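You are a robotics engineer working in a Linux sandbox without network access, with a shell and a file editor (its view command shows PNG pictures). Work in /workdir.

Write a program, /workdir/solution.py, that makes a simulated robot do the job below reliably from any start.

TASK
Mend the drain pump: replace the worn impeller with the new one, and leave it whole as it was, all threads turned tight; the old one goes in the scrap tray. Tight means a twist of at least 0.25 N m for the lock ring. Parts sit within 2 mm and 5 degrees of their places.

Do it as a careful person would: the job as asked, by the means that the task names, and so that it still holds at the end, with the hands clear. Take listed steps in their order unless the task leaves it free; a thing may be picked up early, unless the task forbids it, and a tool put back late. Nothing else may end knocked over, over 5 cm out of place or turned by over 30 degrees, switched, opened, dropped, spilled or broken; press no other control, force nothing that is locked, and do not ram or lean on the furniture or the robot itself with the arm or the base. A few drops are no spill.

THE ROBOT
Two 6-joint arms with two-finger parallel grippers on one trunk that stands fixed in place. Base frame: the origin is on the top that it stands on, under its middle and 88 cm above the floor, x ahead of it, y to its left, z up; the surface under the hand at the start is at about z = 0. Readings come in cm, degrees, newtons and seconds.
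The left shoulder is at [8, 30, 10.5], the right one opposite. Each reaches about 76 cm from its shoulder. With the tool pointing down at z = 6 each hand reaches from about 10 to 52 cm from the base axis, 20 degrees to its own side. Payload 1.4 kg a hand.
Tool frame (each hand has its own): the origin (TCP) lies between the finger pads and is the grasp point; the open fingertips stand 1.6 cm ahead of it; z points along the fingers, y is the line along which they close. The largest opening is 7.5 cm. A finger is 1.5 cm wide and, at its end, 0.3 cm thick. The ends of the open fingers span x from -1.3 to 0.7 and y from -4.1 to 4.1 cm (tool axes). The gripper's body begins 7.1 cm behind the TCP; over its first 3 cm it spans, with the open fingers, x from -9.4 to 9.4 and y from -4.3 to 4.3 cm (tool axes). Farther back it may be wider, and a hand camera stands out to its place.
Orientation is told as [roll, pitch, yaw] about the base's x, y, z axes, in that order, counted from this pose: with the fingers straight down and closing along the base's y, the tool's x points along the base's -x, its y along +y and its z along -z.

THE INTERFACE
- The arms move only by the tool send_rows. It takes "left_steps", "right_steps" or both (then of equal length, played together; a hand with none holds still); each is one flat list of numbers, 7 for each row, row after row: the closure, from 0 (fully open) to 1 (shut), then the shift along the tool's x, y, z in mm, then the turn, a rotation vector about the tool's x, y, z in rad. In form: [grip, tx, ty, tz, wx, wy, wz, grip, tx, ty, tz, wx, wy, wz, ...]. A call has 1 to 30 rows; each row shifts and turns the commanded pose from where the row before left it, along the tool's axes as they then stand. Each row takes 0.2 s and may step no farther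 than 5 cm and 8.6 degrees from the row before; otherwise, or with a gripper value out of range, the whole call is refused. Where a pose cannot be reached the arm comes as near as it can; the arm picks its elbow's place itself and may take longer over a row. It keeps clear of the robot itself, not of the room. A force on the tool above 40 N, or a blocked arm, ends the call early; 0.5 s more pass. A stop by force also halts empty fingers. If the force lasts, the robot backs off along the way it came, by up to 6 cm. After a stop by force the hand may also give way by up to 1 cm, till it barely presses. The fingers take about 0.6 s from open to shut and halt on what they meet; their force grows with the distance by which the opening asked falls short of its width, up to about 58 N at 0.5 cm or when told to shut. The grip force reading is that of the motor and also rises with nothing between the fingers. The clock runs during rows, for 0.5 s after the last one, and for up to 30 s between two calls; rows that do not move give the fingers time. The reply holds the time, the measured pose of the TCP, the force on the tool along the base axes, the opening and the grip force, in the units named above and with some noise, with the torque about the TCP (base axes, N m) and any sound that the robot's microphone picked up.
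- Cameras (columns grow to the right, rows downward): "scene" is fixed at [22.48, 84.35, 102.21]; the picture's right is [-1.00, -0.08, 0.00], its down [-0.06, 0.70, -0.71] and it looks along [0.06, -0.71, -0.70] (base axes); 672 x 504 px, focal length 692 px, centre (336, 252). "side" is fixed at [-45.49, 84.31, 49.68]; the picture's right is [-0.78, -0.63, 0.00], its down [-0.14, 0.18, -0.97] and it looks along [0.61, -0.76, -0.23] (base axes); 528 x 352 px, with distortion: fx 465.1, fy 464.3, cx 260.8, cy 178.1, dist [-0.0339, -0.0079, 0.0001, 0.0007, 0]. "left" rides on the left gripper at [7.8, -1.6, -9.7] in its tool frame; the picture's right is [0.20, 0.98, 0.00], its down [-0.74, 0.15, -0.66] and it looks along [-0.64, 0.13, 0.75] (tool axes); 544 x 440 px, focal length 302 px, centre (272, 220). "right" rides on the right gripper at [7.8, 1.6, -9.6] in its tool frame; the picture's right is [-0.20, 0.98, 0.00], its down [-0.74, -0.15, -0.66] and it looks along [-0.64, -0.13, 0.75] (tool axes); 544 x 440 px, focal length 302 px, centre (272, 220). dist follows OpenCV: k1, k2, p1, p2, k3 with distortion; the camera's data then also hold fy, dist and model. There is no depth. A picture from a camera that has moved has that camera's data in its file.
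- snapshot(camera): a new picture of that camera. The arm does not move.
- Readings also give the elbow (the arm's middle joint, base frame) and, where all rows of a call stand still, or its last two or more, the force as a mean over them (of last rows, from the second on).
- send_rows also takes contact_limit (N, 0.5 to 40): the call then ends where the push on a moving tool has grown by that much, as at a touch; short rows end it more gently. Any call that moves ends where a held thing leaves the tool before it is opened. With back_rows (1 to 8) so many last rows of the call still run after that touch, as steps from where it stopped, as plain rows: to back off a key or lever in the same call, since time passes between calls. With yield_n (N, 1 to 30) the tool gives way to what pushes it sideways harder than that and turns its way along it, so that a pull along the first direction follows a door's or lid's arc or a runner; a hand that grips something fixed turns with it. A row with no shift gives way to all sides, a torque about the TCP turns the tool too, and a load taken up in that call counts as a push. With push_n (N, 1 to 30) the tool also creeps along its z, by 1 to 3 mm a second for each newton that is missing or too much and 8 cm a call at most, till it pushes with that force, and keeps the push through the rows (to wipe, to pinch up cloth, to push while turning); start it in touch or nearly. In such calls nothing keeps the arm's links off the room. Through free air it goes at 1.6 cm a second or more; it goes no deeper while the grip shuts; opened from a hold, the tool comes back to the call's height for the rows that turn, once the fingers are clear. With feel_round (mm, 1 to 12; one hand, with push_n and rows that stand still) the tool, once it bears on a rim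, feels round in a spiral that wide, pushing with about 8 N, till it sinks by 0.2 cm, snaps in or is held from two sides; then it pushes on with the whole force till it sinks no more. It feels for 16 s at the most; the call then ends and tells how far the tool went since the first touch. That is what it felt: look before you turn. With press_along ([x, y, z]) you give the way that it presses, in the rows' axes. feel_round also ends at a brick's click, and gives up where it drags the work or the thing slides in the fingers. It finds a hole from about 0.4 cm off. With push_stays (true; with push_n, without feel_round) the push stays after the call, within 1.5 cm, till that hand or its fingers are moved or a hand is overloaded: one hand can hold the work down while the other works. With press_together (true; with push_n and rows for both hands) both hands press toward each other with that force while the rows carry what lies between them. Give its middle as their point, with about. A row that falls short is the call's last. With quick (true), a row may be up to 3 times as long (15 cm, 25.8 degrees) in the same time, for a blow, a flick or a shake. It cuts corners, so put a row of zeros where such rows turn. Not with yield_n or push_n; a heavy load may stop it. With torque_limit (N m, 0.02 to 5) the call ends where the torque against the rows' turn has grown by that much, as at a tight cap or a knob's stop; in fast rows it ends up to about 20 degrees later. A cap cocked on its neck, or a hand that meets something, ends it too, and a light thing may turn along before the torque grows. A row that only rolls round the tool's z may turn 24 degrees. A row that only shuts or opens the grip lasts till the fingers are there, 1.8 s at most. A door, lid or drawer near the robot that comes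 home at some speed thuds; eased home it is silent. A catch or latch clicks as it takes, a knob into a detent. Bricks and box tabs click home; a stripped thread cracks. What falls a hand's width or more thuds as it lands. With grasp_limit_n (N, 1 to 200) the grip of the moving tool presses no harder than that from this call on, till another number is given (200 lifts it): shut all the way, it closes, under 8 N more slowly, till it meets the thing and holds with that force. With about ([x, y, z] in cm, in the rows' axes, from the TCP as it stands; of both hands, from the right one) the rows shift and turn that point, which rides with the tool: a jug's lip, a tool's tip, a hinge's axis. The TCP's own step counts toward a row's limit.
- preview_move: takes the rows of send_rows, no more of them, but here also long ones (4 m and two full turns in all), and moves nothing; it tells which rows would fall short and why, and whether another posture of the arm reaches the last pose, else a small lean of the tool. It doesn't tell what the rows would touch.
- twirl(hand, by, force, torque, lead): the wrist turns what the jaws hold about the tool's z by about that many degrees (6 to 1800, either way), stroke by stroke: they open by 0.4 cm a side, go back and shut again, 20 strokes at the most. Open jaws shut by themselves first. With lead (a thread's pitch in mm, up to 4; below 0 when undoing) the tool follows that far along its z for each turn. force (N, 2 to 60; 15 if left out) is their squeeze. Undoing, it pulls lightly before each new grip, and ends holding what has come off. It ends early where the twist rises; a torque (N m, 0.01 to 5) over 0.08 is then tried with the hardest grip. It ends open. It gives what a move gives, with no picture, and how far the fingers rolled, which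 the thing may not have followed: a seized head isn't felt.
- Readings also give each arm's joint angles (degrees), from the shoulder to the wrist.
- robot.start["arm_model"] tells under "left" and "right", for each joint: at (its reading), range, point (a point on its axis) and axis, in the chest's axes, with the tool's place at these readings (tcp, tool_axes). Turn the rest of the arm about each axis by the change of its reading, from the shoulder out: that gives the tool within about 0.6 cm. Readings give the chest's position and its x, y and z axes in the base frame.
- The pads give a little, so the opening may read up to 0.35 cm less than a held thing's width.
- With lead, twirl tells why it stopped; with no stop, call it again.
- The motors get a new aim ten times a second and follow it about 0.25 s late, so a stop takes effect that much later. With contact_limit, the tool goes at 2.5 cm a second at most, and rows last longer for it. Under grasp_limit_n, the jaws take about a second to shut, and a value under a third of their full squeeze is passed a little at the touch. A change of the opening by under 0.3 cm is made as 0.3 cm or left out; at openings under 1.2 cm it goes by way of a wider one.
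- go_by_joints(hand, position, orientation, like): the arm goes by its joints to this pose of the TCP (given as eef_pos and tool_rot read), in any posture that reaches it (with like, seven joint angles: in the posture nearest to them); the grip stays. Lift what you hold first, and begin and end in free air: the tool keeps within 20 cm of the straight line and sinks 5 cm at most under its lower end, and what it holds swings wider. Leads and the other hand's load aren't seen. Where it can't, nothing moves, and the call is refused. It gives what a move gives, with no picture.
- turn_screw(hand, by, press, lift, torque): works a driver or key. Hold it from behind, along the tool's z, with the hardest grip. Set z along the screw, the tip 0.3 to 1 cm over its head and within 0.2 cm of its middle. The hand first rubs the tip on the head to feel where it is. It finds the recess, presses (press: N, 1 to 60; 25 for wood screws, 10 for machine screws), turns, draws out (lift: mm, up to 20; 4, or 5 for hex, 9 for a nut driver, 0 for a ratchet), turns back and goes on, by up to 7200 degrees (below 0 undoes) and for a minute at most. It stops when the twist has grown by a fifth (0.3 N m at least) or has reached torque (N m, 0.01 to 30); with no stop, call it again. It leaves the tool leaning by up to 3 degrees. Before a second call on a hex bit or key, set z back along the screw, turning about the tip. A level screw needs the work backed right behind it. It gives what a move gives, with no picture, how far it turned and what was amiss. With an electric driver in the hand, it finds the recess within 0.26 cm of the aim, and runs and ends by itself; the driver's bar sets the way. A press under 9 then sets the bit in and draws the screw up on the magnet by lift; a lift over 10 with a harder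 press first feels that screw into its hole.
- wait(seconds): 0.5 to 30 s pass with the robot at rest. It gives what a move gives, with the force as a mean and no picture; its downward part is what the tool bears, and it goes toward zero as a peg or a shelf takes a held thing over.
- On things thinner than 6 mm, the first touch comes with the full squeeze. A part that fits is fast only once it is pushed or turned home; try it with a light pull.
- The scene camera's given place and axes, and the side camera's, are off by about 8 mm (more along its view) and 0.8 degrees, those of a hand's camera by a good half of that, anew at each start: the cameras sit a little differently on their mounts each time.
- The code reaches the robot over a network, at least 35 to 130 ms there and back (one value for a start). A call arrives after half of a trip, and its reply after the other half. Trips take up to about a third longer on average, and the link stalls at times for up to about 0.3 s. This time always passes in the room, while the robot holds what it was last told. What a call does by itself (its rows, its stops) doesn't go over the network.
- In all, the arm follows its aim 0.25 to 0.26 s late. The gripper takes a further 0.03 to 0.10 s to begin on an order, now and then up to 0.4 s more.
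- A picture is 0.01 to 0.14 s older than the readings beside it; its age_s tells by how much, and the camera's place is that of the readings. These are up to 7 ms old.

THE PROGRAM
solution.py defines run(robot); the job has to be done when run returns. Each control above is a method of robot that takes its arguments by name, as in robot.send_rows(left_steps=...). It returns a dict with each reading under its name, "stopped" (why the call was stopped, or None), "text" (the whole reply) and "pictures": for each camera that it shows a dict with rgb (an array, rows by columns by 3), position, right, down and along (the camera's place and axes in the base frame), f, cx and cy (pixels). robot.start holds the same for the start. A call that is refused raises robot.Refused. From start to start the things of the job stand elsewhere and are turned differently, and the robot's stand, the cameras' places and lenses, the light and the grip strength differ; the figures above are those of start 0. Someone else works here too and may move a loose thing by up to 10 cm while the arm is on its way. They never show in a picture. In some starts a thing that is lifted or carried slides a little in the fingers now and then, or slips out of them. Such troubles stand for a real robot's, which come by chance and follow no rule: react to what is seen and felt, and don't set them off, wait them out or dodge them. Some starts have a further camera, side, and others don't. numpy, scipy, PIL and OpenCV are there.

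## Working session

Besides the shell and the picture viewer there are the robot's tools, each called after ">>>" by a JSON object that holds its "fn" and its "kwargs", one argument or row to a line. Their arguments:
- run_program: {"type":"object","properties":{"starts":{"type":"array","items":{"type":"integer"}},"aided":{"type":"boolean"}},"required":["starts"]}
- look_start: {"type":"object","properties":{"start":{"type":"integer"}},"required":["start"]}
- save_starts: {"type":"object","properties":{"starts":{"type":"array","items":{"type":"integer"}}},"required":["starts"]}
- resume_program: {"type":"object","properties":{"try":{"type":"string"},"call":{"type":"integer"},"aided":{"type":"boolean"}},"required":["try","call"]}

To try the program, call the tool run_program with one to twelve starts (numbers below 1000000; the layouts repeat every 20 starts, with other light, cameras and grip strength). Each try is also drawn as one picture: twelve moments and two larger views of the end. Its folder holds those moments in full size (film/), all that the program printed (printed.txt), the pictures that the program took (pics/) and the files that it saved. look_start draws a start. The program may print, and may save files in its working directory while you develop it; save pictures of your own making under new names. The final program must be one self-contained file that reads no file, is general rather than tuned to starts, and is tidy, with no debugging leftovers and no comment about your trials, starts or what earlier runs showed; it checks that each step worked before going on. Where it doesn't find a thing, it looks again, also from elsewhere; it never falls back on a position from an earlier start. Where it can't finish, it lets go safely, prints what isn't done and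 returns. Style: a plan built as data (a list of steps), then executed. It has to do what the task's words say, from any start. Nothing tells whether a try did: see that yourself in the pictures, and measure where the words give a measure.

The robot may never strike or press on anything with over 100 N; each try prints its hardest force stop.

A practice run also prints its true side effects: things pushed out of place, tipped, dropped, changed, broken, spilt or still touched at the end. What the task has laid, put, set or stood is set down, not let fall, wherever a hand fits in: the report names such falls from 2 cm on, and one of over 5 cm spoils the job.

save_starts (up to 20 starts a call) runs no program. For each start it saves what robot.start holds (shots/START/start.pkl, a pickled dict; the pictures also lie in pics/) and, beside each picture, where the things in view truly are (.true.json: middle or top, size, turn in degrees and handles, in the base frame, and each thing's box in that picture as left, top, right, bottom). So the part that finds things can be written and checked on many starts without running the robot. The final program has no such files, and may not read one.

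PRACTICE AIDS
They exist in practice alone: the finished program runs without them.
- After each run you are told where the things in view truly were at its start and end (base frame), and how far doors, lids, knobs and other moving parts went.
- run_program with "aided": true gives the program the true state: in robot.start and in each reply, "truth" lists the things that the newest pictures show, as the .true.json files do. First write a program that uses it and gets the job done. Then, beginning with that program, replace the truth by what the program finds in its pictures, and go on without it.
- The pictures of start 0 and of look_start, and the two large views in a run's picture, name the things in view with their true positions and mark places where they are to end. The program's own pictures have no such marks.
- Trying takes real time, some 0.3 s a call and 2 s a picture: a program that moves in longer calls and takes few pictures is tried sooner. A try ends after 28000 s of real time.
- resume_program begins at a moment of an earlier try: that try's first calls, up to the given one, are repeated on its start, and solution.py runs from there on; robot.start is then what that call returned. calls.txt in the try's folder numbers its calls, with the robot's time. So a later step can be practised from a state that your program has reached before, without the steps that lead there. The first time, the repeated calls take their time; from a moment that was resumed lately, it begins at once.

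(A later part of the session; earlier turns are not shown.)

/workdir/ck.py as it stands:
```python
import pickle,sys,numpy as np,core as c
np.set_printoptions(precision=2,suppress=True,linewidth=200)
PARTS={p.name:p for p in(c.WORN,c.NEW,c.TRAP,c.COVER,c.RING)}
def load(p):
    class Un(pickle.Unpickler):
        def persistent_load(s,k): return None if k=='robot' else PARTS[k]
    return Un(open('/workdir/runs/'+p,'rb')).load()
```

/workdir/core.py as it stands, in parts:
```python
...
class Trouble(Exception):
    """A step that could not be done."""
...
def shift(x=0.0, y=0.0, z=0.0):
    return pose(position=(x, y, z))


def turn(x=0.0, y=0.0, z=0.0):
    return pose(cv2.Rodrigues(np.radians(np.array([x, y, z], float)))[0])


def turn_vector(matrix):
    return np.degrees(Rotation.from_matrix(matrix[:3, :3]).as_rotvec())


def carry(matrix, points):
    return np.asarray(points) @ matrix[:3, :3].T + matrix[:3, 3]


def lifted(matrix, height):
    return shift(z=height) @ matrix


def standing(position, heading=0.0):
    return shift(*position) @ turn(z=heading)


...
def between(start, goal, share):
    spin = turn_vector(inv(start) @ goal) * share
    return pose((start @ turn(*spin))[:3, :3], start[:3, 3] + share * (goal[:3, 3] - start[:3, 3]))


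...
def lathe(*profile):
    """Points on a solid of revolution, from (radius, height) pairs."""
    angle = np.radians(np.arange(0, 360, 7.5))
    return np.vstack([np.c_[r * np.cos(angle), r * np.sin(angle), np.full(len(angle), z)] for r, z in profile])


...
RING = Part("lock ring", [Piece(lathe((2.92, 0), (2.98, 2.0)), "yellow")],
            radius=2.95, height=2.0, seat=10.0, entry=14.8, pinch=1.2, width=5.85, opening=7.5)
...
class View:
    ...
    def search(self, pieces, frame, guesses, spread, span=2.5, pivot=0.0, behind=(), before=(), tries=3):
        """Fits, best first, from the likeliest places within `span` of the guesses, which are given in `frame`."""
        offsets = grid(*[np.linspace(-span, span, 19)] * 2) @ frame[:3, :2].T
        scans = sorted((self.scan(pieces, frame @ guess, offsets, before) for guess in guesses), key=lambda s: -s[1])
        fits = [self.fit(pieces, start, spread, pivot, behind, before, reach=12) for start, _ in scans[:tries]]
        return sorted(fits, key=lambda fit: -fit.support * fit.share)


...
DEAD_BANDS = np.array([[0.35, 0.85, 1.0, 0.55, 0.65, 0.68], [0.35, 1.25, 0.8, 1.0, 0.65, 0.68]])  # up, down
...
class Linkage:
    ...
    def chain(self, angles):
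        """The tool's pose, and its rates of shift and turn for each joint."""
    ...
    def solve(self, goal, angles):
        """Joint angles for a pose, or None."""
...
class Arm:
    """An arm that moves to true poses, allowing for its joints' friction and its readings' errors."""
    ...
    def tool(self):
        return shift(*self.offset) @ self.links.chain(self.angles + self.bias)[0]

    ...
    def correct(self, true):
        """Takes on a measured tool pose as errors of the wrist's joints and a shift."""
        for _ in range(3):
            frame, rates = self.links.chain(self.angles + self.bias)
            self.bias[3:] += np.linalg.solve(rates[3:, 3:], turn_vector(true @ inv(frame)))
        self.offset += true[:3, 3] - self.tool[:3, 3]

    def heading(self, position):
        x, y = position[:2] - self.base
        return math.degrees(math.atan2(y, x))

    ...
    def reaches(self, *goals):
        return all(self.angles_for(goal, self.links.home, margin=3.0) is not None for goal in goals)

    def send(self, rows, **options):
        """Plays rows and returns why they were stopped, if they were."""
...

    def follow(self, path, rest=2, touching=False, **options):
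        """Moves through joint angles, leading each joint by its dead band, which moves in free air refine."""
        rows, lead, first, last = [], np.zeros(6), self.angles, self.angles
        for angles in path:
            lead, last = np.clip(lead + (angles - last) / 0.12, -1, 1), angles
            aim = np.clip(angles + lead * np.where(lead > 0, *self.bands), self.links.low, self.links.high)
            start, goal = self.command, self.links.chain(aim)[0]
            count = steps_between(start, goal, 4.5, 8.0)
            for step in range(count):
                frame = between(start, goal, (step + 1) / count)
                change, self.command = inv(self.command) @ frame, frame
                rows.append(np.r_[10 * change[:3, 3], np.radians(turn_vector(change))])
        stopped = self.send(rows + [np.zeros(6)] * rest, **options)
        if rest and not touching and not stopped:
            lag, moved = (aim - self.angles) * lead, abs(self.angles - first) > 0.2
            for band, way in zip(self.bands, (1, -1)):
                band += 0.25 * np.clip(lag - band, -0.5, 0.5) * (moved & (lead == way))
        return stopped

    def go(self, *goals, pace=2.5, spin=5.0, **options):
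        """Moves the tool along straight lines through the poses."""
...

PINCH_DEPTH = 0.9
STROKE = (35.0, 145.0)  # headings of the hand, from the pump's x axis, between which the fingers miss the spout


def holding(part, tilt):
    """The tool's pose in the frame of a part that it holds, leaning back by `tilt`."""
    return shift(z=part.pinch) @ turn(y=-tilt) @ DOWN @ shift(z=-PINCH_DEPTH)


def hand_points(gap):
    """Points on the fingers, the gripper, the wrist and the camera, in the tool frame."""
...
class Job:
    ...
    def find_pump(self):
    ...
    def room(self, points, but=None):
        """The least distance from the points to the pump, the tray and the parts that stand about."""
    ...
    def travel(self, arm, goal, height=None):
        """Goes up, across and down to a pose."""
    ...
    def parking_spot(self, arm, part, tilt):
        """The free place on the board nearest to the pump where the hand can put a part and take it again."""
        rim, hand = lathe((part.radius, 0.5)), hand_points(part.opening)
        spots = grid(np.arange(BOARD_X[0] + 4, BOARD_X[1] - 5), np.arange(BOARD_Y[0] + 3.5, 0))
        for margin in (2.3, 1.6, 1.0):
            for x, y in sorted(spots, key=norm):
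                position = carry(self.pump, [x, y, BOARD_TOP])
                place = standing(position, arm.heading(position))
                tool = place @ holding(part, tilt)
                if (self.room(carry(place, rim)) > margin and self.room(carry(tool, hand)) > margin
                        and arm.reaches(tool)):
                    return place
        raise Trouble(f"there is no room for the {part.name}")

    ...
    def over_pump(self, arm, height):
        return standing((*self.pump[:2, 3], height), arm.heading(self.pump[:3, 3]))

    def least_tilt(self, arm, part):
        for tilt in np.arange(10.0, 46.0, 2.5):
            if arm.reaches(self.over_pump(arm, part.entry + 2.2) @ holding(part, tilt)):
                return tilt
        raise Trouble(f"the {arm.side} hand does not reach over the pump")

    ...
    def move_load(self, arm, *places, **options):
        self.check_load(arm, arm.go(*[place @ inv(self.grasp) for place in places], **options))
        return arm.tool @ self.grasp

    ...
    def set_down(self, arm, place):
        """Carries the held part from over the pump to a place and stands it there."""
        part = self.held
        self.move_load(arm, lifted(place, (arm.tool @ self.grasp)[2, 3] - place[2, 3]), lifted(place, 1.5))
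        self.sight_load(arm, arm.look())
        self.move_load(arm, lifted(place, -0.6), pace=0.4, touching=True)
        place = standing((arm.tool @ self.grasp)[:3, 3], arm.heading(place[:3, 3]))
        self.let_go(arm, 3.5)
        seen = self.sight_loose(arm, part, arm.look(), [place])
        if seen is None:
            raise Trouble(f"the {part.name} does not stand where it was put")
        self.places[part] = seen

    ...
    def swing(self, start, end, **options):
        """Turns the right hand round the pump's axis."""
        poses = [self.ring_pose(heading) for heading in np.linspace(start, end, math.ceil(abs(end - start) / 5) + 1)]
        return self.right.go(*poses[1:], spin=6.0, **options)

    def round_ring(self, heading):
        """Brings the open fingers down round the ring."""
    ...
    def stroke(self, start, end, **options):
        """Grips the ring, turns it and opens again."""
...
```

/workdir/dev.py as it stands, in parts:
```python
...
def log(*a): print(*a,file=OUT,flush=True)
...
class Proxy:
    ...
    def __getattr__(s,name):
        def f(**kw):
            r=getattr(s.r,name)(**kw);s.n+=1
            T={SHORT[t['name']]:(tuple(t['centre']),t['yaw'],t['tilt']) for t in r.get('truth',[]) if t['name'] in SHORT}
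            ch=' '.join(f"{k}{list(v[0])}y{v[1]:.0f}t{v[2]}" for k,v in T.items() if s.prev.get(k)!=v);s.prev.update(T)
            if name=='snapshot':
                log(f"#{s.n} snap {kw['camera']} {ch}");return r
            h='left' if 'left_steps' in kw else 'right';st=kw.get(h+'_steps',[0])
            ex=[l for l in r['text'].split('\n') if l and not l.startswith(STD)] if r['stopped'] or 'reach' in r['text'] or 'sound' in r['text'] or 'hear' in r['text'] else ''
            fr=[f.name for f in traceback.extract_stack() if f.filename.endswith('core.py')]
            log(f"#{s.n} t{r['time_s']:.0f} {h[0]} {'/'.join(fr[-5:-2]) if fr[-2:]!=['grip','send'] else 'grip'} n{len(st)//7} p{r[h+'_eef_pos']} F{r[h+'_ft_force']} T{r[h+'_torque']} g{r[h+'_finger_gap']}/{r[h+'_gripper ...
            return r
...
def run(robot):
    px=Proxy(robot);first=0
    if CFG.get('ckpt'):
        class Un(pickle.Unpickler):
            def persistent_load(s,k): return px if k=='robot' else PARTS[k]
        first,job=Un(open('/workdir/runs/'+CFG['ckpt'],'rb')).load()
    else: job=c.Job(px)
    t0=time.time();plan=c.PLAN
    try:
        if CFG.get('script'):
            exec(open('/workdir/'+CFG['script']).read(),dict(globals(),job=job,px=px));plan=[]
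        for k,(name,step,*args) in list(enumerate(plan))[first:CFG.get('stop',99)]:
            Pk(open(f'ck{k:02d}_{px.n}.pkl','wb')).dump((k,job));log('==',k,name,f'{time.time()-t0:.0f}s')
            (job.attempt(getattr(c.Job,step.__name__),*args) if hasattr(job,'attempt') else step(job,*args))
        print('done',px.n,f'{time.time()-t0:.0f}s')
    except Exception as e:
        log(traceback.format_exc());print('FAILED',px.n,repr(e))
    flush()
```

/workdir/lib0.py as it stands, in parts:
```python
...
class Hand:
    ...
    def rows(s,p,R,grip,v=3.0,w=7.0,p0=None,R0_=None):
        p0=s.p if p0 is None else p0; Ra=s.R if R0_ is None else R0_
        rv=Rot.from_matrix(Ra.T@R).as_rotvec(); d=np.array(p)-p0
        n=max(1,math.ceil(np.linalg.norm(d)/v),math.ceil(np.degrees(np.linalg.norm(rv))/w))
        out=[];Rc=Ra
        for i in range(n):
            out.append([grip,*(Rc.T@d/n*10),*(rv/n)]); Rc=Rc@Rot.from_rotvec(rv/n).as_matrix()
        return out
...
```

```bash
cd /workdir && grep PROBE runs/017_start3/log.txt; tail -3 runs/017_start3/log.txt | cut -c1-300
```

```text
PROBE first [-0.03 -0.14 -0.14  0.01 -0.08 -0.04] [ 0.04  0.02  0.12  0.15 -0.23  0.02]
PROBE again [ 0.04 -0.15  0.03 -0.16 -0.07 -0.02] [ 0.03  0.05  0.05  0.14 -0.24  0.07]
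PROBE tiny z [-0.01 -0.27  0.33 -0.33 -0.11  0.07] [-0.02  0.03 -0.02  0.19 -0.22 -0.07]
PROBE tinier z [ 0.18 -0.12 -0.77  0.75  0.01  0.16] [-0.03  0.09  0.39  0.05 -0.13  0.02]
PROBE tiny z+roll [ 0.04 -0.27 -1.05  0.83  0.01  0.03] [ 0.06  0.04  0.58  0.13 -0.46  0.01]
PROBE roll [ 0.19 -0.18 -0.85  0.85 -0.03  0.28] [-0.05  0.11  0.45  0.11 -0.14 -0.08]
PROBE tiny pitch [ 0.16  0.12 -0.95  0.87 -0.08  0.15] [-0.    0.12  0.36  0.08  0.06  0.03]
PROBE tiny pitch+roll [ 0.04  0.28 -1.24  1.13 -0.08  0.07] [ 0.03  0.06  0.41  0.03  0.2  -0.02]
PROBE order [ 0.14  0.34 -1.23  1.12 -0.05  0.27] [ 0.02  0.11  0.39  0.02  0.25 -0.12]
#40 t114 r  n3 p[33.05, -22.71, 12.89] F[2.4, 0.8, 0.9] T[-0.05, 0.07, -0.03] g7.51/0.1  
#41 t116 r  n3 p[32.99, -21.48, 12.43] F[-2.5, -1.1, -1.7] T[0.04, 0.01, 0.03] g7.51/0.0  
PROBE order [ 0.14  0.34 -1.23  1.12 -0.05  0.27] [ 0.02  0.11  0.39  0.02  0.25 -0.12]
```

```bash
cd /workdir && cat > t8.py <<'E'
import pickle,numpy as np,core as c,ck
k,job=ck.load('014_start3/ck01_2.pkl');L=job.right.links
R=pickle.load(open('runs/016_start3/rec.pkl','rb'))
A=[];B=[]
for n,q,cmd,F,T,txt in R:
    fr,J=L.chain(q);lag=L.solve(cmd,q)-q
    tau=-(J[:3].T@np.array(F)*180/np.pi/100+J[3:].T@np.array(T))
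    A.append(lag);B.append(tau)
A=np.array(A);B=np.array(B)
K=np.array([80,80,80,10,10,10])*np.pi/180
for (n,*_),a,b in zip(R,A,B): print(n,a,b/K,a-b/K)
E
python t8.py | sed -E 's/ +/ /g'; grep '^#' runs/016_start3/log.txt | awk '{print $1,$4}' | tr '\n' ' '
```

```text
1 [ 0.09 -0.87 1.01 -0.79 0.63 0.63] [ 0.11 0.01 0.5 3.53 -0.68 0.63] [-0.02 -0.88 0.51 -4.32 1.3 -0. ]
3 [-0.44 -1.45 1.04 -1.24 -0.58 0.26] [-0.33 0.34 0.94 5.25 1.38 -0.38] [-0.12 -1.79 0.1 -6.49 -1.96 0.64]
4 [-0.36 -1.4 0.34 -1.15 0.28 -1. ] [-0.09 -0.11 0.19 1.99 0.53 -0.34] [-0.27 -1.29 0.15 -3.14 -0.26 -0.66]
5 [-0.14 1.25 -1.32 1.25 -0.43 -0.8 ] [-0.36 -0.47 -0.9 -4.44 1.01 -0.6 ] [ 0.22 1.72 -0.42 5.69 -1.44 -0.2 ]
6 [ 0.15 -1.66 1.39 -1.5 0.4 -0.72] [ 0.3 0.18 0.64 3.82 -0.65 -0.21] [-0.15 -1.84 0.75 -5.32 1.04 -0.51]
7 [-0.19 1.05 -0.84 0.96 -0.43 -0.24] [-0.07 -0.3 -0.61 -3.13 0.07 0.05] [-0.11 1.35 -0.23 4.09 -0.5 -0.29]
8 [ 0.32 -1.54 0.97 -1.4 0.63 -0.03] [ 0.22 0.22 0.62 3.41 -0.65 0.22] [ 0.1 -1.76 0.35 -4.81 1.28 -0.25]
9 [ 0.22 0.98 -1.18 0.89 0.56 -0.02] [ 0.2 -0.46 -1.04 -5.84 -0.57 0.11] [ 0.02 1.44 -0.14 6.73 1.13 -0.14]
11 [ 0.51 1.13 1.01 -1.09 0.64 0.79] [ 0.01 0.1 -0.08 -1.37 -0.05 0.3 ] [0.5 1.03 1.08 0.28 0.69 0.48]
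13 [ 0.54 1.1 -0.96 0.74 0.57 0.69] [ 0.04 -0.22 -0.9 -5.85 -0.03 0.3 ] [ 0.5 1.32 -0.06 6.6 0.61 0.39]
15 [-0.2 0.01 0.91 0.37 0.51 0.76] [-0.08 0.27 0.07 -0.81 0.25 0.22] [-0.12 -0.26 0.84 1.18 0.25 0.54]
16 [ 0.41 -1.6 1.33 -1.17 -0.39 -1.09] [ 0.05 0.43 0.99 4.86 -1.03 0.76] [ 0.37 -2.03 0.34 -6.02 0.63 -1.85]
17 [-0.25 -0.47 1.51 0.03 0.44 0.9 ] [0.06 0.26 0.52 2.92 0.03 0.08] [-0.31 -0.73 0.99 -2.9 0.41 0.82]
18 [ 0.62 -1.94 1.42 -1.14 -0.41 -0.87] [ 0.19 0.17 0.93 5.95 -1.34 1.01] [ 0.43 -2.11 0.5 -7.09 0.94 -1.87]
19 [-0.13 -0.36 1.15 -0.01 0.48 0.93] [-0.11 0.12 -0.13 -1.73 0.52 0.23] [-0.02 -0.48 1.28 1.71 -0.04 0.7 ]
20 [ 0.74 -1.46 1.17 -1.17 -0.24 -0.5 ] [ 0.23 0.3 0.83 4.63 -0.64 -0.14] [ 0.51 -1.77 0.34 -5.8 0.41 -0.36]
21 [ 0.74 0.98 -1.26 1.39 0.84 0.76] [ 0.13 -0.35 -0.99 -6.01 -0.62 0.22] [ 0.61 1.32 -0.27 7.39 1.46 0.54]
22 [ 0.73 -1.91 1.38 -1.32 0.82 0.54] [ 0.24 0.26 0.92 5.67 -0.69 0.28] [ 0.49 -2.16 0.46 -6.99 1.51 0.25]
23 [ 0.65 0.74 -0.69 1.16 0.74 0.49] [ 0.19 -0.25 -0.74 -4.46 -0.86 0.47] [0.46 0.99 0.05 5.62 1.6 0.02]
24 [ 0.61 -1.43 0.97 -1.08 0.66 0.57] [0.05 0.21 0.65 3.8 0.08 0.25] [ 0.56 -1.64 0.32 -4.89 0.58 0.33]
25 [ 0.57 0.76 -1.25 1.1 0.76 0.59] [ 0.09 -0.61 -1.17 -6.23 -0.44 0.25] [ 0.48 1.36 -0.09 7.33 1.19 0.34]
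27 [-0.11 0.47 1.38 -1.02 -0.52 -0.13] [-0.12 0.31 0.17 -0.69 0.52 -0.21] [ 0.01 0.15 1.21 -0.33 -1.04 0.08]
29 [ 0.19 0.91 -0.95 0.78 0.61 0.4 ] [ 0.15 -0.49 -1.11 -6.22 -0.5 0.22] [0.04 1.4 0.16 7. 1.11 0.17]
31 [ 0.09 -0.24 1.06 0.48 0.6 1.33] [-0.1 0.27 0.13 -0.39 0.48 0.36] [ 0.19 -0.5 0.92 0.87 0.12 0.97]
32 [ 0.01 -0.29 1.13 0.36 1.13 0.75] [-0.51 0.43 0.36 0.28 0.14 0.31] [ 0.52 -0.72 0.77 0.09 0.99 0.44]
33 [ 0.02 -0.31 1.22 0.3 0.52 0.66] [ 0.13 -0.07 -0.08 -0.08 -0.4 0.48] [-0.11 -0.24 1.3 0.38 0.93 0.18]
34 [-0.06 -0.34 1.28 0.24 0.94 0.48] [-0.32 0.21 0.19 0.52 1.38 -0.25] [ 0.26 -0.55 1.1 -0.28 -0.44 0.73]
35 [-0.07 -0.32 1.29 0.24 0.43 0.38] [-0.02 0.17 0.19 0.74 0.33 -0.1 ] [-0.05 -0.49 1.1 -0.5 0.1 0.47]
36 [-0.08 -0.37 1.32 0.24 0.84 0.26] [-0.45 0.12 0.08 0.1 0.86 0.33] [ 0.37 -0.49 1.23 0.14 -0.02 -0.07]
37 [ 0.12 -0.24 1.18 0.34 0.83 0.26] [-0.06 0.22 0.23 0.79 0.19 0.1 ] [ 0.18 -0.46 0.95 -0.45 0.64 0.15]
38 [ 0.71 -1.57 1.63 -1.5 -0.35 -0.52] [-0.02 0.27 0.73 4.14 0.07 -0.19] [ 0.73 -1.84 0.9 -5.64 -0.42 -0.33]
39 [ 0.66 0.47 -0.3 0.65 0.71 0.7 ] [-0.09 -0.33 -0.95 -5.66 0.18 0.14] [0.75 0.79 0.65 6.31 0.53 0.55]
40 [ 0.63 -1.48 1.22 -1.17 0.37 0.17] [ 0.15 0.22 0.65 3.67 -0.31 -0.06] [ 0.47 -1.71 0.57 -4.85 0.69 0.22]
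41 [ 0.6 0.66 -0.64 1.01 0.43 0.4 ] [ 0.38 -0.52 -0.98 -4.91 -1.58 0.37] [0.22 1.18 0.34 5.92 2.01 0.04]
42 [ 0.52 -1.41 1.02 -1.24 0.37 -0.16] [-0.16 0.34 0.73 3.82 0.76 -0.26] [ 0.68 -1.75 0.3 -5.06 -0.39 0.1 ]
43 [ 0.5 0.65 -0.99 0.85 0.6 0.79] [ 0.07 -0.69 -0.97 -3.84 -0.39 0.36] [ 0.43 1.35 -0.02 4.69 0.99 0.42]
45 [ 0.46 0.59 1.32 -1.14 -0.64 0.15] [-0.12 0.33 0.22 -0.39 0.25 -0.36] [ 0.58 0.26 1.1 -0.75 -0.89 0.51]
47 [ 0.49 0.93 -0.89 0.78 0.47 0.46] [-0.24 -0.44 -0.93 -5.07 0.62 -0.18] [ 0.72 1.37 0.04 5.85 -0.16 0.64]
49 [-0.07 -0.21 0.9 0.44 0.63 1.07] [ 0.17 0.12 0.11 0.36 -0.55 0.55] [-0.24 -0.33 0.79 0.08 1.18 0.51]
50 [ 0.29 -0.68 1.09 0.38 -0.06 0.83] [ 0.05 0.28 0.48 2.62 -0.15 0.21] [ 0.25 -0.96 0.6 -2.23 0.09 0.62]
51 [ 0.29 -0.72 1.12 0.27 -0.14 0.83] [-0.11 0.13 0.61 3.86 -0.12 0.24] [ 0.4 -0.84 0.52 -3.6 -0.02 0.59]
52 [ 0.73 -1.4 1.53 -1.43 -0.03 -1.2 ] [ 0.27 0.55 0.96 4.63 -0.76 0.1 ] [ 0.45 -1.95 0.57 -6.07 0.73 -1.3 ]
53 [ 0.71 -1.23 1.17 -0.78 -0.13 -0.24] [-0.02 0.37 0.88 4.53 -0.53 0.5 ] [ 0.73 -1.61 0.29 -5.31 0.4 -0.74]
54 [-0.2 -0.85 1.54 -0.07 0.32 1.23] [-0.05 0.28 0.53 2.91 0.26 0.1 ] [-0.16 -1.14 1.01 -2.98 0.07 1.13]
55 [ 0.25 -1.82 1.67 -1.13 -0.1 0.88] [ 0.13 0.18 0.51 3.07 -0.41 0.16] [ 0.12 -1.99 1.16 -4.2 0.32 0.73]
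56 [ 0.28 -1.74 1.57 -1.06 -0.41 0.81] [-0.04 0.09 0.53 3.62 -0.12 0.09] [ 0.31 -1.83 1.04 -4.68 -0.29 0.72]
57 [ 0.57 -1.61 1.45 -1.32 -0.28 -1.84] [ 0.01 0.82 0.7 3.47 0.41 -0.18] [ 0.56 -2.43 0.75 -4.78 -0.69 -1.66]
58 [ 0.57 -1.46 1.13 -0.83 -0.3 -0.17] [-0.04 0.28 0.88 4.97 -0.86 0.7 ] [ 0.6 -1.75 0.25 -5.79 0.56 -0.87]
59 [-0.05 -1.11 1.62 0.01 0.62 1.09] [-0.14 0.42 0.71 3.46 1.02 -0.05] [ 0.1 -1.52 0.9 -3.45 -0.39 1.13]
60 [ 0.66 -1.96 1.67 -1.02 -0.7 -0.7 ] [-0.23 0.47 1. 5.12 0.96 -0.55] [ 0.88 -2.43 0.67 -6.14 -1.65 -0.15]
61 [ 0.68 0.16 -0.3 1.07 -0.15 0.02] [ 0.08 -0.51 -0.99 -5.11 -0.43 0.11] [ 0.6 0.68 0.69 6.17 0.28 -0.09]
62 [ 0.69 -2.19 1.43 -0.86 0.49 0.6 ] [ 0.14 0.15 0.59 3.68 -0.46 0.11] [ 0.55 -2.33 0.85 -4.53 0.95 0.48]
63 [ 0.71 -0.01 -0.41 1.06 -0.13 0.13] [ 0.05 -0.4 -0.82 -4.17 -0.27 -0.09] [0.67 0.38 0.41 5.23 0.14 0.22]
64 [ 0.71 -2.14 1.35 -1.03 0.4 0.35] [ 0.06 0.31 0.77 4.23 0.15 -0.29] [ 0.66 -2.45 0.59 -5.26 0.24 0.64]
#1 survey/travel/go #2  #3 travel/go #4 go #5 go #6 go #7 go #8 go #9 round_ring/travel/go #10  #11 round_ring/go #12  #13 round_ring/go #14  #15 round_ring/swing/go #16 swing/go #17 swing/go #18 swing/go #19 swing/go #20 go #21 go #22 go #23 go #24 go #25 round_ring/travel/go #26  #27 round_ring/go #28  #29 round_ring/go #30  #31 round_ring/swing/go #32 grip #33 grip #34 grip #35 grip #36 grip #37 grip #38 go #39 go #40 go #41 go #42 go #43 round_ring/travel/go #44  #45 round_ring/go #46  #47 round_ring/go #48  #49 round_ring/swing/go #50 stroke/go #51 grip #52 stroke/swing/go #53 grip #54 swing/go #55 stroke/go #56 grip #57 stroke/swing/go #58 grip #59 swing/go #60 go #61 go #62 go #63 go #64 go 
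```

```bash
cd /workdir && python - <<'E'
s=open('core.py').read()
old=s[s.index("                frame = between(start, goal, (step + 1) / count)\n"):s.index("        stopped = self.send(rows + [np.zeros(6)] * rest")]
new='''                rows.append(self.row_to(between(start, goal, (step + 1) / count)))
'''
s=s.replace(old,new)
s=s.replace('''    def follow(self, path''','''    def row_to(self, goal):
        """The row that takes the commanded pose to `goal`. The robot leaves out minute steps, so these wait."""
        change = inv(self.command) @ goal
        move, spin = np.round(10 * change[:3, 3], 1), np.round(np.radians(turn_vector(change)), 3)
        move *= abs(move) > 0.25
        self.command = self.command @ shift(*move / 10) @ turn(*np.degrees(spin))
        return np.r_[move, spin]

    def follow(self, path''')
open('core.py','w').write(s)
E
cat > s1.py <<'E'
import numpy as np,pickle
arm=job.right
ofollow=c.Arm.follow
def follow(self,*a,**k):
    r=ofollow(self,*a,**k);self.bands=c.DEAD_BANDS.copy();return r
c.Arm.follow=follow
job.find_pump()
A=job.over_pump(arm,c.RING.entry+2.2)@c.holding(c.RING,22)
job.travel(arm,A);q=arm.angles.copy()
def probe(tag):
    arm.go(A);L=[]
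    for s in(1,-1,1):
        arm.follow([q+s*1.5*np.array([1,1,-1,1,1,1])],rest=2);L.append(arm.links.solve(arm.command,arm.angles)-arm.angles)
    m=(L[1]+L[2])/2
    log('PROBE',tag,m,arm.links.chain(q)[1]@m)
probe('first')
job.round_ring(35)
for i in range(3): job.swing(35,145);job.swing(145,35)
probe('free swings')
job.round_ring(35)
for i in range(3): job.stroke(35,145);job.swing(145,35)
probe('strokes')
E
```

```text
(no output)
```

>>> {"fn": "run_program", "kwargs": {
  "starts": [3],
  "aided": true
}}

```text
start 3: the program ran to its end; ended at 118 s after 50 calls; force stops 0; side effects: none; picture: runs/018_start3/film.png
truly, at the start (base frame, cm): coin trap middle [32.0, -5.0, 11.6], turned -90.0 degrees; inlet cover middle [32.0, -5.0, 13.0], turned -90.0 degrees; new impeller middle [30.3, 11.4, 2.7], turned -39.0 degrees; lock ring middle [32.0, -5.0, 11.0], turned -90.0 degrees; scrap top [39.0, -25.0, 1.3], turned -90.0 degrees; scrap tray middle [39.0, -25.0, 2.0], turned -90.0 degrees; wringer crank middle [34.5, 47.0, 14.5], turned to 0.0 degrees (shut 0.0, open 360.0); scrubbing brush middle [55.0, -35.0, 2.0], turned -165.0 degrees; wringer top roller middle [33.0, 47.0, 19.9], turned to -0.0 degrees (shut 0.0, open 360.0); crank washer crank middle [25.0, -41.0, 21.9], turned to -0.0 degrees (shut 0.0, open 360.0); drain pump middle [32.0, -5.0, 5.9], turned -90.0 degrees; pump board middle [33.0, -5.0, 1.0], turned -90.0 degrees; soap bar middle [58.0, -49.0, 1.7], turned -110.0 degrees; pump leaflet middle [57.0, -5.0, 14.3], turned -90.0 degrees; drawer unit top drawer middle [46.2, -47.0, -14.3], slid to 0.0 (shut 0.0, open 42.0); crank washer middle [25.0, -62.2, 12.0], turned 90.0 degrees
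truly, at the end (base frame, cm): coin trap middle [32.0, -5.0, 11.6], turned -90.0 degrees; inlet cover middle [32.0, -5.0, 13.0], turned -90.0 degrees; new impeller middle [30.3, 11.4, 2.7], turned -39.0 degrees; lock ring middle [32.0, -5.0, 11.3], turned -125.0 degrees; scrap top [39.0, -25.0, 1.3], turned -90.0 degrees; drain pump middle [32.0, -5.0, 5.9], turned -90.0 degrees; pump board middle [33.0, -5.0, 1.0], turned -90.0 degrees; wringer crank middle [34.5, 47.0, 14.5], turned to 0.0 degrees (shut 0.0, open 360.0); wringer top roller middle [33.0, 47.0, 19.9], turned to -0.0 degrees (shut 0.0, open 360.0); pump leaflet middle [57.0, -5.0, 14.3], turned -90.0 degrees; scrap tray middle [39.0, -25.0, 2.0], turned -90.0 degrees; crank washer crank middle [25.0, -41.0, 21.9], turned to -0.0 degrees (shut 0.0, open 360.0); scrubbing brush middle [55.0, -35.0, 2.0], turned -165.0 degrees
truly, parts that move: wringer crank turns from 0 (shut) to 360 (open) degrees: 0 at the start, 0 to 0 on the way, 0 at the end; wringer top roller turns from 0 (shut) to 360 (open) degrees: -0 at the start, -0 to -0 on the way, -0 at the end; crank washer crank turns from 0 (shut) to 360 (open) degrees: -0 at the start, -0 to -0 on the way, -0 at the end; drawer unit top drawer slides from 0 (shut) to 420 (open) mm: 0 at the start, 0 to 0 on the way, 0 at the end
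done 50 181s
```

```bash
cd /workdir && grep PROBE runs/018_start3/log.txt; tail -3 runs/018_start3/log.txt | cut -c1-300
```

```text
PROBE first [ 0.07 -0.31  0.15 -0.22 -0.   -0.07] [-0.02  0.03  0.12  0.24 -0.31  0.13]
PROBE free swings [ 0.01  0.   -0.17 -0.12 -0.03 -0.14] [ 0.08  0.07  0.09  0.18 -0.24  0.15]
PROBE strokes [ 0.34 -0.1   0.03 -0.29  0.12  0.18] [-0.06  0.2   0.06  0.19 -0.29  0.13]
#49 t117 r  n3 p[32.41, -6.74, 18.95] F[2.5, 1.9, 2.1] T[-0.02, 0.05, -0.03] g7.51/0.1  
#50 t118 r  n3 p[31.69, -5.52, 18.07] F[-2.4, -3.0, -1.9] T[0.05, -0.02, 0.05] g7.51/0.1  
PROBE strokes [ 0.34 -0.1   0.03 -0.29  0.12  0.18] [-0.06  0.2   0.06  0.19 -0.29  0.13]
```

```bash
cd /workdir
python - <<'E'
s=open('core.py').read()
s=s.replace('''                if (self.room(carry(place, rim)) > margin and self.room(carry(tool, hand)) > margin
                        and arm.reaches(tool)):''','''                if (norm(position[:2] - arm.base) > NEAREST and self.room(carry(place, rim)) > margin
                        and self.room(carry(tool, hand)) > margin and arm.reaches(tool)):''')
s=s.replace('''PINCH_DEPTH = 0.9
''','''PINCH_DEPTH = 0.9
NEAREST = 21.0  # nearer to its base and low down, an arm would meet itself
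''')
s=s.replace('''        self.move_load(arm, lifted(place, -0.6), pace=0.4, touching=True)
''','''        for _ in range(3):
            here = self.move_load(arm, lifted(place, -1.2), pace=0.2, touching=True, contact_limit=3.5)
            if here[2, 3] < place[2, 3] + 0.4:
                break
        else:
            raise Trouble(f"the {part.name} does not come down to its place")
''')
open('core.py','w').write(s)
s=open('dev.py').read()
s=s.replace("log('==',k,name,f'{time.time()-t0:.0f}s')","log('==',k,name,f'{time.time()-t0:.0f}s',job.right.bands.ravel())")
s=s.replace("if r['stopped'] or 'reach' in r['text'] or 'sound' in r['text'] or 'hear' in r['text'] else ''","if r['stopped'] or 'reach' in r['text'] or 'sound' in r['text'] or 'hear' in r['text'] else ''\n            if ex: ex=' | '.join(ex).replace('the commanded pose is now the measured one','RESET').replace('(right hand)','').replace('(left hand)','')")
s=s.replace("            if name=='snapshot':","            if name=='preview_move':\n                log(f\"#{s.n} preview {r['text'][:200]}\");return r\n            if name=='snapshot':")
open('dev.py','w').write(s)
E
cat > t9.py <<'E'
import ck,core as c,numpy as np
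k,j=ck.load('014_start3/ck04_56.pkl');arm=j.right
print('base',arm.base, 'joint pts in tool frame');L=arm.links
print(c.carry(np.linalg.inv(L.tool),L.points), L.axes@L.tool[:3,:3])
for px,py in((32,-10),(32,-5),(27,-5)):
    j.pump=c.standing((px,py,0),0);j.tray=c.standing((px+7,py-20,.9),0);j.places={}
    for p in(c.RING,c.COVER,c.TRAP):
        t=j.least_tilt(arm,p);pl=j.parking_spot(arm,p,t);j.places[p]=pl
        print((px,py),p.name,t,pl[:2,3],pl[:2,3]-[px,py],np.linalg.norm(pl[:2,3]-arm.base).round(1))
    print('left tilt',j.least_tilt(j.left,c.NEW),'worn',j.least_tilt(arm,c.WORN))
E
python t9.py; echo '{"stop":8}' > devcfg.json
```

```text
base [  5.99 -29.97] joint pts in tool frame
[[ 33.8   -1.01   6.23]
 [ 31.86  -0.92   2.11]
 [ 20.73  -0.4  -21.82]
 [ -4.4    0.1  -24.03]
 [ -8.35   0.07 -16.63]
 [ -4.41  -0.   -13.1 ]] [[ 0.02  0.01 -1.  ]
 [ 0.02  1.    0.01]
 [ 0.02  1.    0.01]
 [ 0.02  1.    0.01]
 [ 1.   -0.02 -0.  ]
 [ 0.   -0.    1.  ]]
(32, -10) lock ring 10.0 [ 29.5 -25.5] [ -2.5 -15.5] 23.9
(32, -10) inlet cover 10.0 [ 29.5 -34.5] [ -2.5 -24.5] 23.9Traceback (most recent call last):
  File "/workdir/t9.py", line 8, in <module>
    t=j.least_tilt(arm,p);pl=j.parking_spot(arm,p,t);j.places[p]=pl
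                             ~~~~~~~~~~~~~~^^^^^^^^^
  File "/workdir/core.py", line 669, in parking_spot
    raise Trouble(f"there is no room for the {part.name}")
core.Trouble: there is no room for the coin trap
```

```bash
cd /workdir && cat > t9.py <<'E'
import ck,core as c,numpy as np
k,j=ck.load('014_start3/ck04_56.pkl');arm=j.right
for px,py in((32,-10),(32,-5),(27,-5)):
    j.pump=c.standing((px,py,0),0);j.tray=c.standing((px+7,py-20,.9),0);j.places={}
    print((px,py),[j.least_tilt(arm,p) for p in (c.RING,c.COVER,c.TRAP,c.WORN)],j.least_tilt(j.left,c.NEW))
    rows=[]
    for y in range(-28,14,2):
      s=f'{y:4d} '
      for part in (c.RING,c.TRAP):
        tilt=j.least_tilt(arm,part);rim,hand=c.lathe((part.radius,.5)),c.hand_points(part.opening)
        for x in range(-11,14):
            p=c.carry(j.pump,[x,y,.9]);pl=c.standing(p,arm.heading(p));tool=pl@c.holding(part,tilt)
            a=j.room(c.carry(pl,rim));b=j.room(c.carry(tool,hand));r=np.linalg.norm(p[:2]-arm.base)
            s+='#' if a<.5 else 'n' if r<20 else 'x' if not arm.reaches(tool) else str(min(9,int(min(a,b))))
        s+='   '
      print(s)
E
python t9.py
```

```text
(32, -10) [np.float64(10.0), np.float64(10.0), np.float64(10.0), np.float64(10.0)] 22.5
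 -28 nnnn65432100#############   nnnn765432110###########0   
 -26 nnnnn543210##############   nnnnn654321##############   
 -24 nnnnn543210##############   nnnnn654321##############   
 -22 nnnnn543210##############   nnnnn654321##############   
 -20 nnnnn543210##############   nnnnn654321##############   
 -18 nnnnn543210##############   nnnnn654321##############   
 -16 nnnnn222210##############   nnnnn444321##############   
 -14 nnnnn000000##############   nnnnn112221##############   
 -12 nnnn00000000#############   nnnn110000010###########0   
 -10 nn###################0001   nnn#################01112   
  -8 nn###################0122   nn###################1222   
  -6 00###################0011   00###################1111   
  -4 00###################0000   00###################0000   
  -2 00###################0000   00###################0000   
   0 00###################0000   00###################0000   
   2 00###################0000   10###################0000   
   4 00###################0000   21###################0000   
   6 00###################0000   21###################0000   
   8 00###################0000   21###################0000   
  10 10###################0000   210#################00000   
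  12 111111100000000000000000x   322211111110000000000000x   
(32, -5) [np.float64(12.5), np.float64(10.0), np.float64(10.0), np.float64(10.0)] 15.0
 -28 nnnnn6543210#############   nnnnn65432210###########0   
 -26 nnnnn543210##############   nnnnn654321##############   
 -24 nnnnn543210##############   nnnnn654321##############   
 -22 nnnnn543210##############   nnnnn654321##############   
 -20 nnnnn543210##############   nnnnn654321##############   
 -18 nnnn3333210##############   nnnn5554321##############   
 -16 nnn32111110##############   nnn32223321##############   
 -14 nn321100000##############   nn321111111##############   
 -12 n21110000000#############   n321000000000###########0   
 -10 21###################0011   210#################01122   
  -8 10###################0123   10###################1234   
  -6 00###################0122   00###################1222   
  -4 00###################0001   00###################1111   
  -2 00###################0000   00###################0000   
   0 00###################0000   10###################0000   
   2 00###################0000   21###################0000   
   4 00###################0000   21###################0000   
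   6 00###################0000   21###################0000   
   8 00###################0000   21###################00xx   
  10 10###################00xx   210#################0xxxx   
  12 211111110000000000000xxxx   3222111111000000000xxxxxx   
(27, -5) [np.float64(10.0), np.float64(10.0), np.float64(10.0), np.float64(10.0)] 12.5
 -28 nnnnnnnnnn10#############   nnnnnnnnnn210###########0   
 -26 nnnnnnnnnn0##############   nnnnnnnnnn1##############   
 -24 nnnnnnnnnn0##############   nnnnnnnnnn1##############   
 -22 nnnnnnnnnn0##############   nnnnnnnnnn1##############   
 -20 nnnnnnnnnn0##############   nnnnnnnnnn1##############   
 -18 nnnnnnnnn10##############   nnnnnnnnn21##############   
 -16 nnnnnnnn110##############   nnnnnnnn221##############   
 -14 nnnnnnn0000##############   nnnnnnn1111##############   
 -12 nnnnnn000000#############   nnnnnn0000000###########0   
 -10 nn###################0011   nnn#################01122   
  -8 n0###################0123   n0###################1234   
  -6 00###################0123   00###################1223   
  -4 00###################0111   00###################1112   
  -2 00###################0000   10###################0000   
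   0 00###################0000   20###################0000   
   2 00###################0000   21###################0000   
   4 00###################0000   21###################0000   
   6 00###################0000   21###################0000   
   8 00###################0000   21###################0000   
  10 00###################0000   210#################00000   
  12 2211111110000000000000001   332211111000000000000000x   
```

```bash
cd /workdir && cat > s1.py <<'E'
import numpy as np,re
arm=job.right
arm.go(c.standing((30,-26,14),10)@c.turn(y=-10)@c.DOWN)
def preview(poses):
    cur=arm.command;st=[]
    for p in poses:
        ch=np.linalg.inv(cur)@p;cur=p;st+=[0.3,*(10*ch[:3,3]),*np.radians(c.turn_vector(ch))]
    return px.r.preview_move(right_steps=[float(x) for x in st])['text']
for az in(0,45,75):
  for tilt in(0,10,20):
    s=''
    for off in(-90,-60,-30,0,30,60,90):
        rs=np.arange(26,11.9,-.5)
        P=[c.standing((*arm.base,2.8),az)@c.shift(x=r)@c.turn(z=off)@c.turn(y=-tilt)@c.DOWN for r in rs]
        t=preview([c.lifted(P[0],8)]+P);m=re.search(r'row (\d+): ([^;]*)',t)
        if m:
            i=int(m.group(1))-2;q=arm.links.solve(P[max(i,0)],arm.links.home)
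            s+=f" {off}:{rs[max(i,0)]}({m.group(2)[-12:]} j2 {q[1]:.0f} j4 {q[2]:.0f})"
        else: s+=f' {off}:ok'
    log('az',az,'tilt',tilt,s)
E
echo '{"script":"s1.py"}' > devcfg.json; python - <<'E'
import json,glob
for s in range(20):
    f=glob.glob(f'/workdir/shots/{s}/pics/*scene.true.json')+glob.glob(f'/workdir/shots/{s}/*scene*.true.json')
    T=json.load(open(f[0]));T=T if isinstance(T,list) else T.get('things',T)
    d={t['name']:t for t in T}
    if s==0: print(d['pump leaflet'],d['crank washer crank'],d['crank washer'],d['pump board'])
    print(s,d['drain pump']['centre'][:2],d['pump leaflet']['centre'],d['pump leaflet']['yaw'],d['new impeller']['centre'][:2] if 'new impeller' in d else None)
E
```

```text
{'name': 'pump leaflet', 'centre': [60.0, -10.9, 14.3], 'size': [42.0, 14.5, 28.7], 'yaw': -91.0, 'tilt': 0, 'foot_top_z': [0.0, 28.7], 'box': [110, 100, 247, 356]} {'name': 'crank washer crank', 'centre': [25.0, -46.0, 21.9], 'handles': [[25.0, -44.5, 23.0]], 'moves': 'turns', 'axis': [0.0, 1.0, 0.0], 'pivot': [25.0, -49.0, 16.0], 'now': -0.0, 'shut_open': [0.0, 360.0], 'box': [368, 88, 378, 121]} {'name': 'crank washer', 'centre': [25.0, -67.2, 12.0], 'size': [35.5, 34.0, 24.1], 'yaw': 90.0, 'tilt': 0, 'foot_top_z': [0.0, 24.1], 'box': [310, 13, 444, 163]} {'name': 'pump board', 'centre': [33.0, -10.0, 1.0], 'size': [60.0, 27.0, 1.9], 'yaw': -90.0, 'tilt': 0, 'foot_top_z': [0.0, 1.9], 'box': [235, 188, 393, 422]}
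0 [32.0, -10.0] [60.0, -10.9, 14.3] -91.0 [31.5, 12.6]
1 [32.0, -10.0] [57.0, -10.0, 14.3] -90.0 [34.3, 9.6]
2 [32.0, -5.0] [57.0, -5.0, 14.3] -90.0 [33.3, 7.9]
3 [32.0, -5.0] [57.0, -5.0, 14.3] -90.0 [30.3, 11.4]
4 [32.0, -5.0] [60.2, -6.9, 14.3] -90.0 [28.7, 8.4]
5 [32.0, -5.0] [58.5, -7.4, 14.3] -88.0 [30.3, 15.9]
6 [32.0, -10.0] [57.7, -13.0, 14.3] -90.0 [30.4, 4.6]
7 [32.0, -5.0] [56.9, -7.0, 14.3] -90.0 [33.0, 18.1]
8 [27.0, -5.0] [52.7, -6.0, 14.3] -89.0 [29.1, 16.5]
9 [27.0, -5.0] [53.6, -8.3, 14.3] -89.0 [26.8, 16.1]
10 [32.0, -5.0] [59.5, -6.1, 14.3] -91.0 [28.5, 7.7]
11 [27.0, -5.0] [52.9, -7.8, 14.3] -88.0 [27.9, 18.8]
12 [32.0, -5.0] [60.1, -5.9, 14.3] -89.0 [32.2, 9.6]
13 [32.0, -5.0] [58.3, -6.3, 14.3] -93.0 [28.9, 12.3]
14 [32.0, -5.0] [57.0, -5.0, 14.3] -90.0 [33.1, 19.3]
15 [32.0, -5.0] [59.7, -7.5, 14.3] -88.0 [33.8, 17.7]
16 [32.0, -5.0] [58.1, -5.5, 14.3] -90.0 [34.6, 13.4]
17 [32.0, -5.0] [58.3, -7.8, 14.3] -92.0 [30.8, 16.3]
18 [32.0, -5.0] [57.0, -5.0, 14.3] -90.0 [31.4, 12.2]
19 [32.0, -5.0] [58.8, -5.8, 14.3] -95.0 [33.3, 16.6]
```

>>> {"fn": "run_program", "kwargs": {
  "starts": [3],
  "aided": true
}}

```text
start 3: the program ran to its end; ended at 7 s after 64 calls; force stops 0; side effects: none; picture: runs/019_start3/film.png
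truly, at the start (base frame, cm): coin trap middle [32.0, -5.0, 11.6], turned -90.0 degrees; inlet cover middle [32.0, -5.0, 13.0], turned -90.0 degrees; new impeller middle [30.3, 11.4, 2.7], turned -39.0 degrees; lock ring middle [32.0, -5.0, 11.0], turned -90.0 degrees; scrap top [39.0, -25.0, 1.3], turned -90.0 degrees; scrap tray middle [39.0, -25.0, 2.0], turned -90.0 degrees; wringer crank middle [34.5, 47.0, 14.5], turned to 0.0 degrees (shut 0.0, open 360.0); scrubbing brush middle [55.0, -35.0, 2.0], turned -165.0 degrees; wringer top roller middle [33.0, 47.0, 19.9], turned to -0.0 degrees (shut 0.0, open 360.0); crank washer crank middle [25.0, -41.0, 21.9], turned to -0.0 degrees (shut 0.0, open 360.0); drain pump middle [32.0, -5.0, 5.9], turned -90.0 degrees; pump board middle [33.0, -5.0, 1.0], turned -90.0 degrees; soap bar middle [58.0, -49.0, 1.7], turned -110.0 degrees; pump leaflet middle [57.0, -5.0, 14.3], turned -90.0 degrees; drawer unit top drawer middle [46.2, -47.0, -14.3], slid to 0.0 (shut 0.0, open 42.0); crank washer middle [25.0, -62.2, 12.0], turned 90.0 degrees
truly, at the end (base frame, cm): coin trap middle [32.0, -5.0, 11.6], turned -90.0 degrees; inlet cover middle [32.0, -5.0, 13.0], turned -90.0 degrees; new impeller middle [30.3, 11.4, 2.7], turned -39.0 degrees; lock ring middle [32.0, -5.0, 11.0], turned -90.0 degrees; scrap top [39.0, -25.0, 1.3], turned -90.0 degrees; scrap tray middle [39.0, -25.0, 2.0], turned -90.0 degrees; crank washer crank middle [25.0, -41.0, 21.9], turned to -0.0 degrees (shut 0.0, open 360.0); wringer crank middle [34.5, 47.0, 14.5], turned to 0.0 degrees (shut 0.0, open 360.0); wringer top roller middle [33.0, 47.0, 19.9], turned to -0.0 degrees (shut 0.0, open 360.0); drain pump middle [32.0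, -5.0, 5.9], turned -90.0 degrees; pump board middle [33.0, -5.0, 1.0], turned -90.0 degrees; scrubbing brush middle [55.0, -35.0, 2.0], turned -165.0 degrees; pump leaflet middle [57.0, -5.0, 14.3], turned -90.0 degrees; crank washer middle [25.0, -62.2, 12.0], turned 90.0 degrees; soap bar middle [58.0, -49.0, 1.7], turned -110.0 degrees; drawer unit top drawer middle [46.2, -47.0, -14.3], slid to 0.0 (shut 0.0, open 42.0)
truly, parts that move: wringer crank turns from 0 (shut) to 360 (open) degrees: 0 at the start, 0 to 0 on the way, 0 at the end; wringer top roller turns from 0 (shut) to 360 (open) degrees: -0 at the start, -0 to -0 on the way, -0 at the end; crank washer crank turns from 0 (shut) to 360 (open) degrees: -0 at the start, -0 to -0 on the way, -0 at the end; drawer unit top drawer slides from 0 (shut) to 420 (open) mm: 0 at the start, 0 to 0 on the way, 0 at the end
done 1 17s
```

```bash
cd /workdir && grep '^az' runs/019_start3/log.txt | sed 's/et the robot/R/g'; tail -2 runs/019_start3/log.txt | cut -c1-200
```

```text
az 0 tilt 0  -90:12.5(robot's body j2 -30 j4 149) -60:ok -30:ok 0:15.5(robot's body j2 -12 j4 138) 30:15.0(robot's body j2 -14 j4 140) 60:ok 90:12.5(robot's body j2 -30 j4 149)
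az 0 tilt 10  -90:12.5(robot's body j2 -33 j4 149) -60:12.0(robot's body j2 -34 j4 149) -30:ok 0:17.5(robot's body j2 -18 j4 141) 30:16.0(robot's body j2 -22 j4 144) 60:12.5(robot's body j2 -32 j4 149) 90:12.5(robot's body j2 -33 j4 149)
az 0 tilt 20  -90:12.5(robot's body j2 -31 j4 148) -60:13.0(robot's body j2 -36 j4 150) -30:ok 0:19.5(robot's body j2 -24 j4 145) 30:17.5(robot's body j2 -28 j4 147) 60:12.5(robot's body j2 -38 j4 151) 90:12.5(robot's body j2 -31 j4 148)
az 45 tilt 0  -90:12.5(robot's body j2 -30 j4 149) -60:ok -30:ok 0:15.5(robot's body j2 -12 j4 138) 30:15.0(robot's body j2 -14 j4 140) 60:12.5(robot's body j2 -24 j4 146) 90:14.0(robot's body j2 -26 j4 147)
az 45 tilt 10  -90:12.5(robot's body j2 -33 j4 149) -60:12.5(robot's body j2 -32 j4 149) -30:ok 0:17.5(robot's body j2 -18 j4 141) 30:16.0(robot's body j2 -22 j4 144) 60:12.5(robot's body j2 -32 j4 149) 90:13.5(robot's body j2 -30 j4 147)
az 45 tilt 20  -90:13.0(robot's body j2 -30 j4 147) -60:13.0(robot's body j2 -36 j4 150) -30:ok 0:19.5(robot's body j2 -24 j4 145) 30:17.5(robot's body j2 -28 j4 147) 60:13.0(robot's body j2 -36 j4 150) 90:13.0(robot's body j2 -30 j4 147)
az 75 tilt 0  -90:15.5(robot's body j2 -22 j4 144) -60:13.5(robot's body j2 -22 j4 144) -30:ok 0:15.5(robot's body j2 -12 j4 138) 30:14.5(robot's body j2 -16 j4 140) 60:26.0(robot's body j2 7 j4 120) 90:16.0(robot's body j2 -20 j4 144)
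az 75 tilt 10  -90:16.0(robot's body j2 -23 j4 144) -60:14.5(robot's body j2 -26 j4 146) -30:ok 0:17.5(robot's body j2 -18 j4 141) 30:16.0(robot's body j2 -22 j4 144) 60:15.5(robot's body j2 -24 j4 144) 90:16.0(robot's body j2 -23 j4 144)
az 75 tilt 20  -90:26.0(robot's body j2 2 j4 124) -60:15.0(robot's body j2 -30 j4 148) -30:ok 0:19.5(robot's body j2 -24 j4 145) 30:17.5(robot's body j2 -28 j4 147) 60:16.0(robot's body j2 -27 j4 147) 90:15.5(robot's body j2 -23 j4 144)
az 75 tilt 10  -90:16.0(robot's body j2 -23 j4 144) -60:14.5(robot's body j2 -26 j4 146) -30:ok 0:17.5(robot's body j2 -18 j4 141) 30:16.0(robot's body j2 -22 j4 144) 60:15.5(robot's body j2 -24 j4 14
az 75 tilt 20  -90:26.0(robot's body j2 2 j4 124) -60:15.0(robot's body j2 -30 j4 148) -30:ok 0:19.5(robot's body j2 -24 j4 145) 30:17.5(robot's body j2 -28 j4 147) 60:16.0(robot's body j2 -27 j4 147)
```

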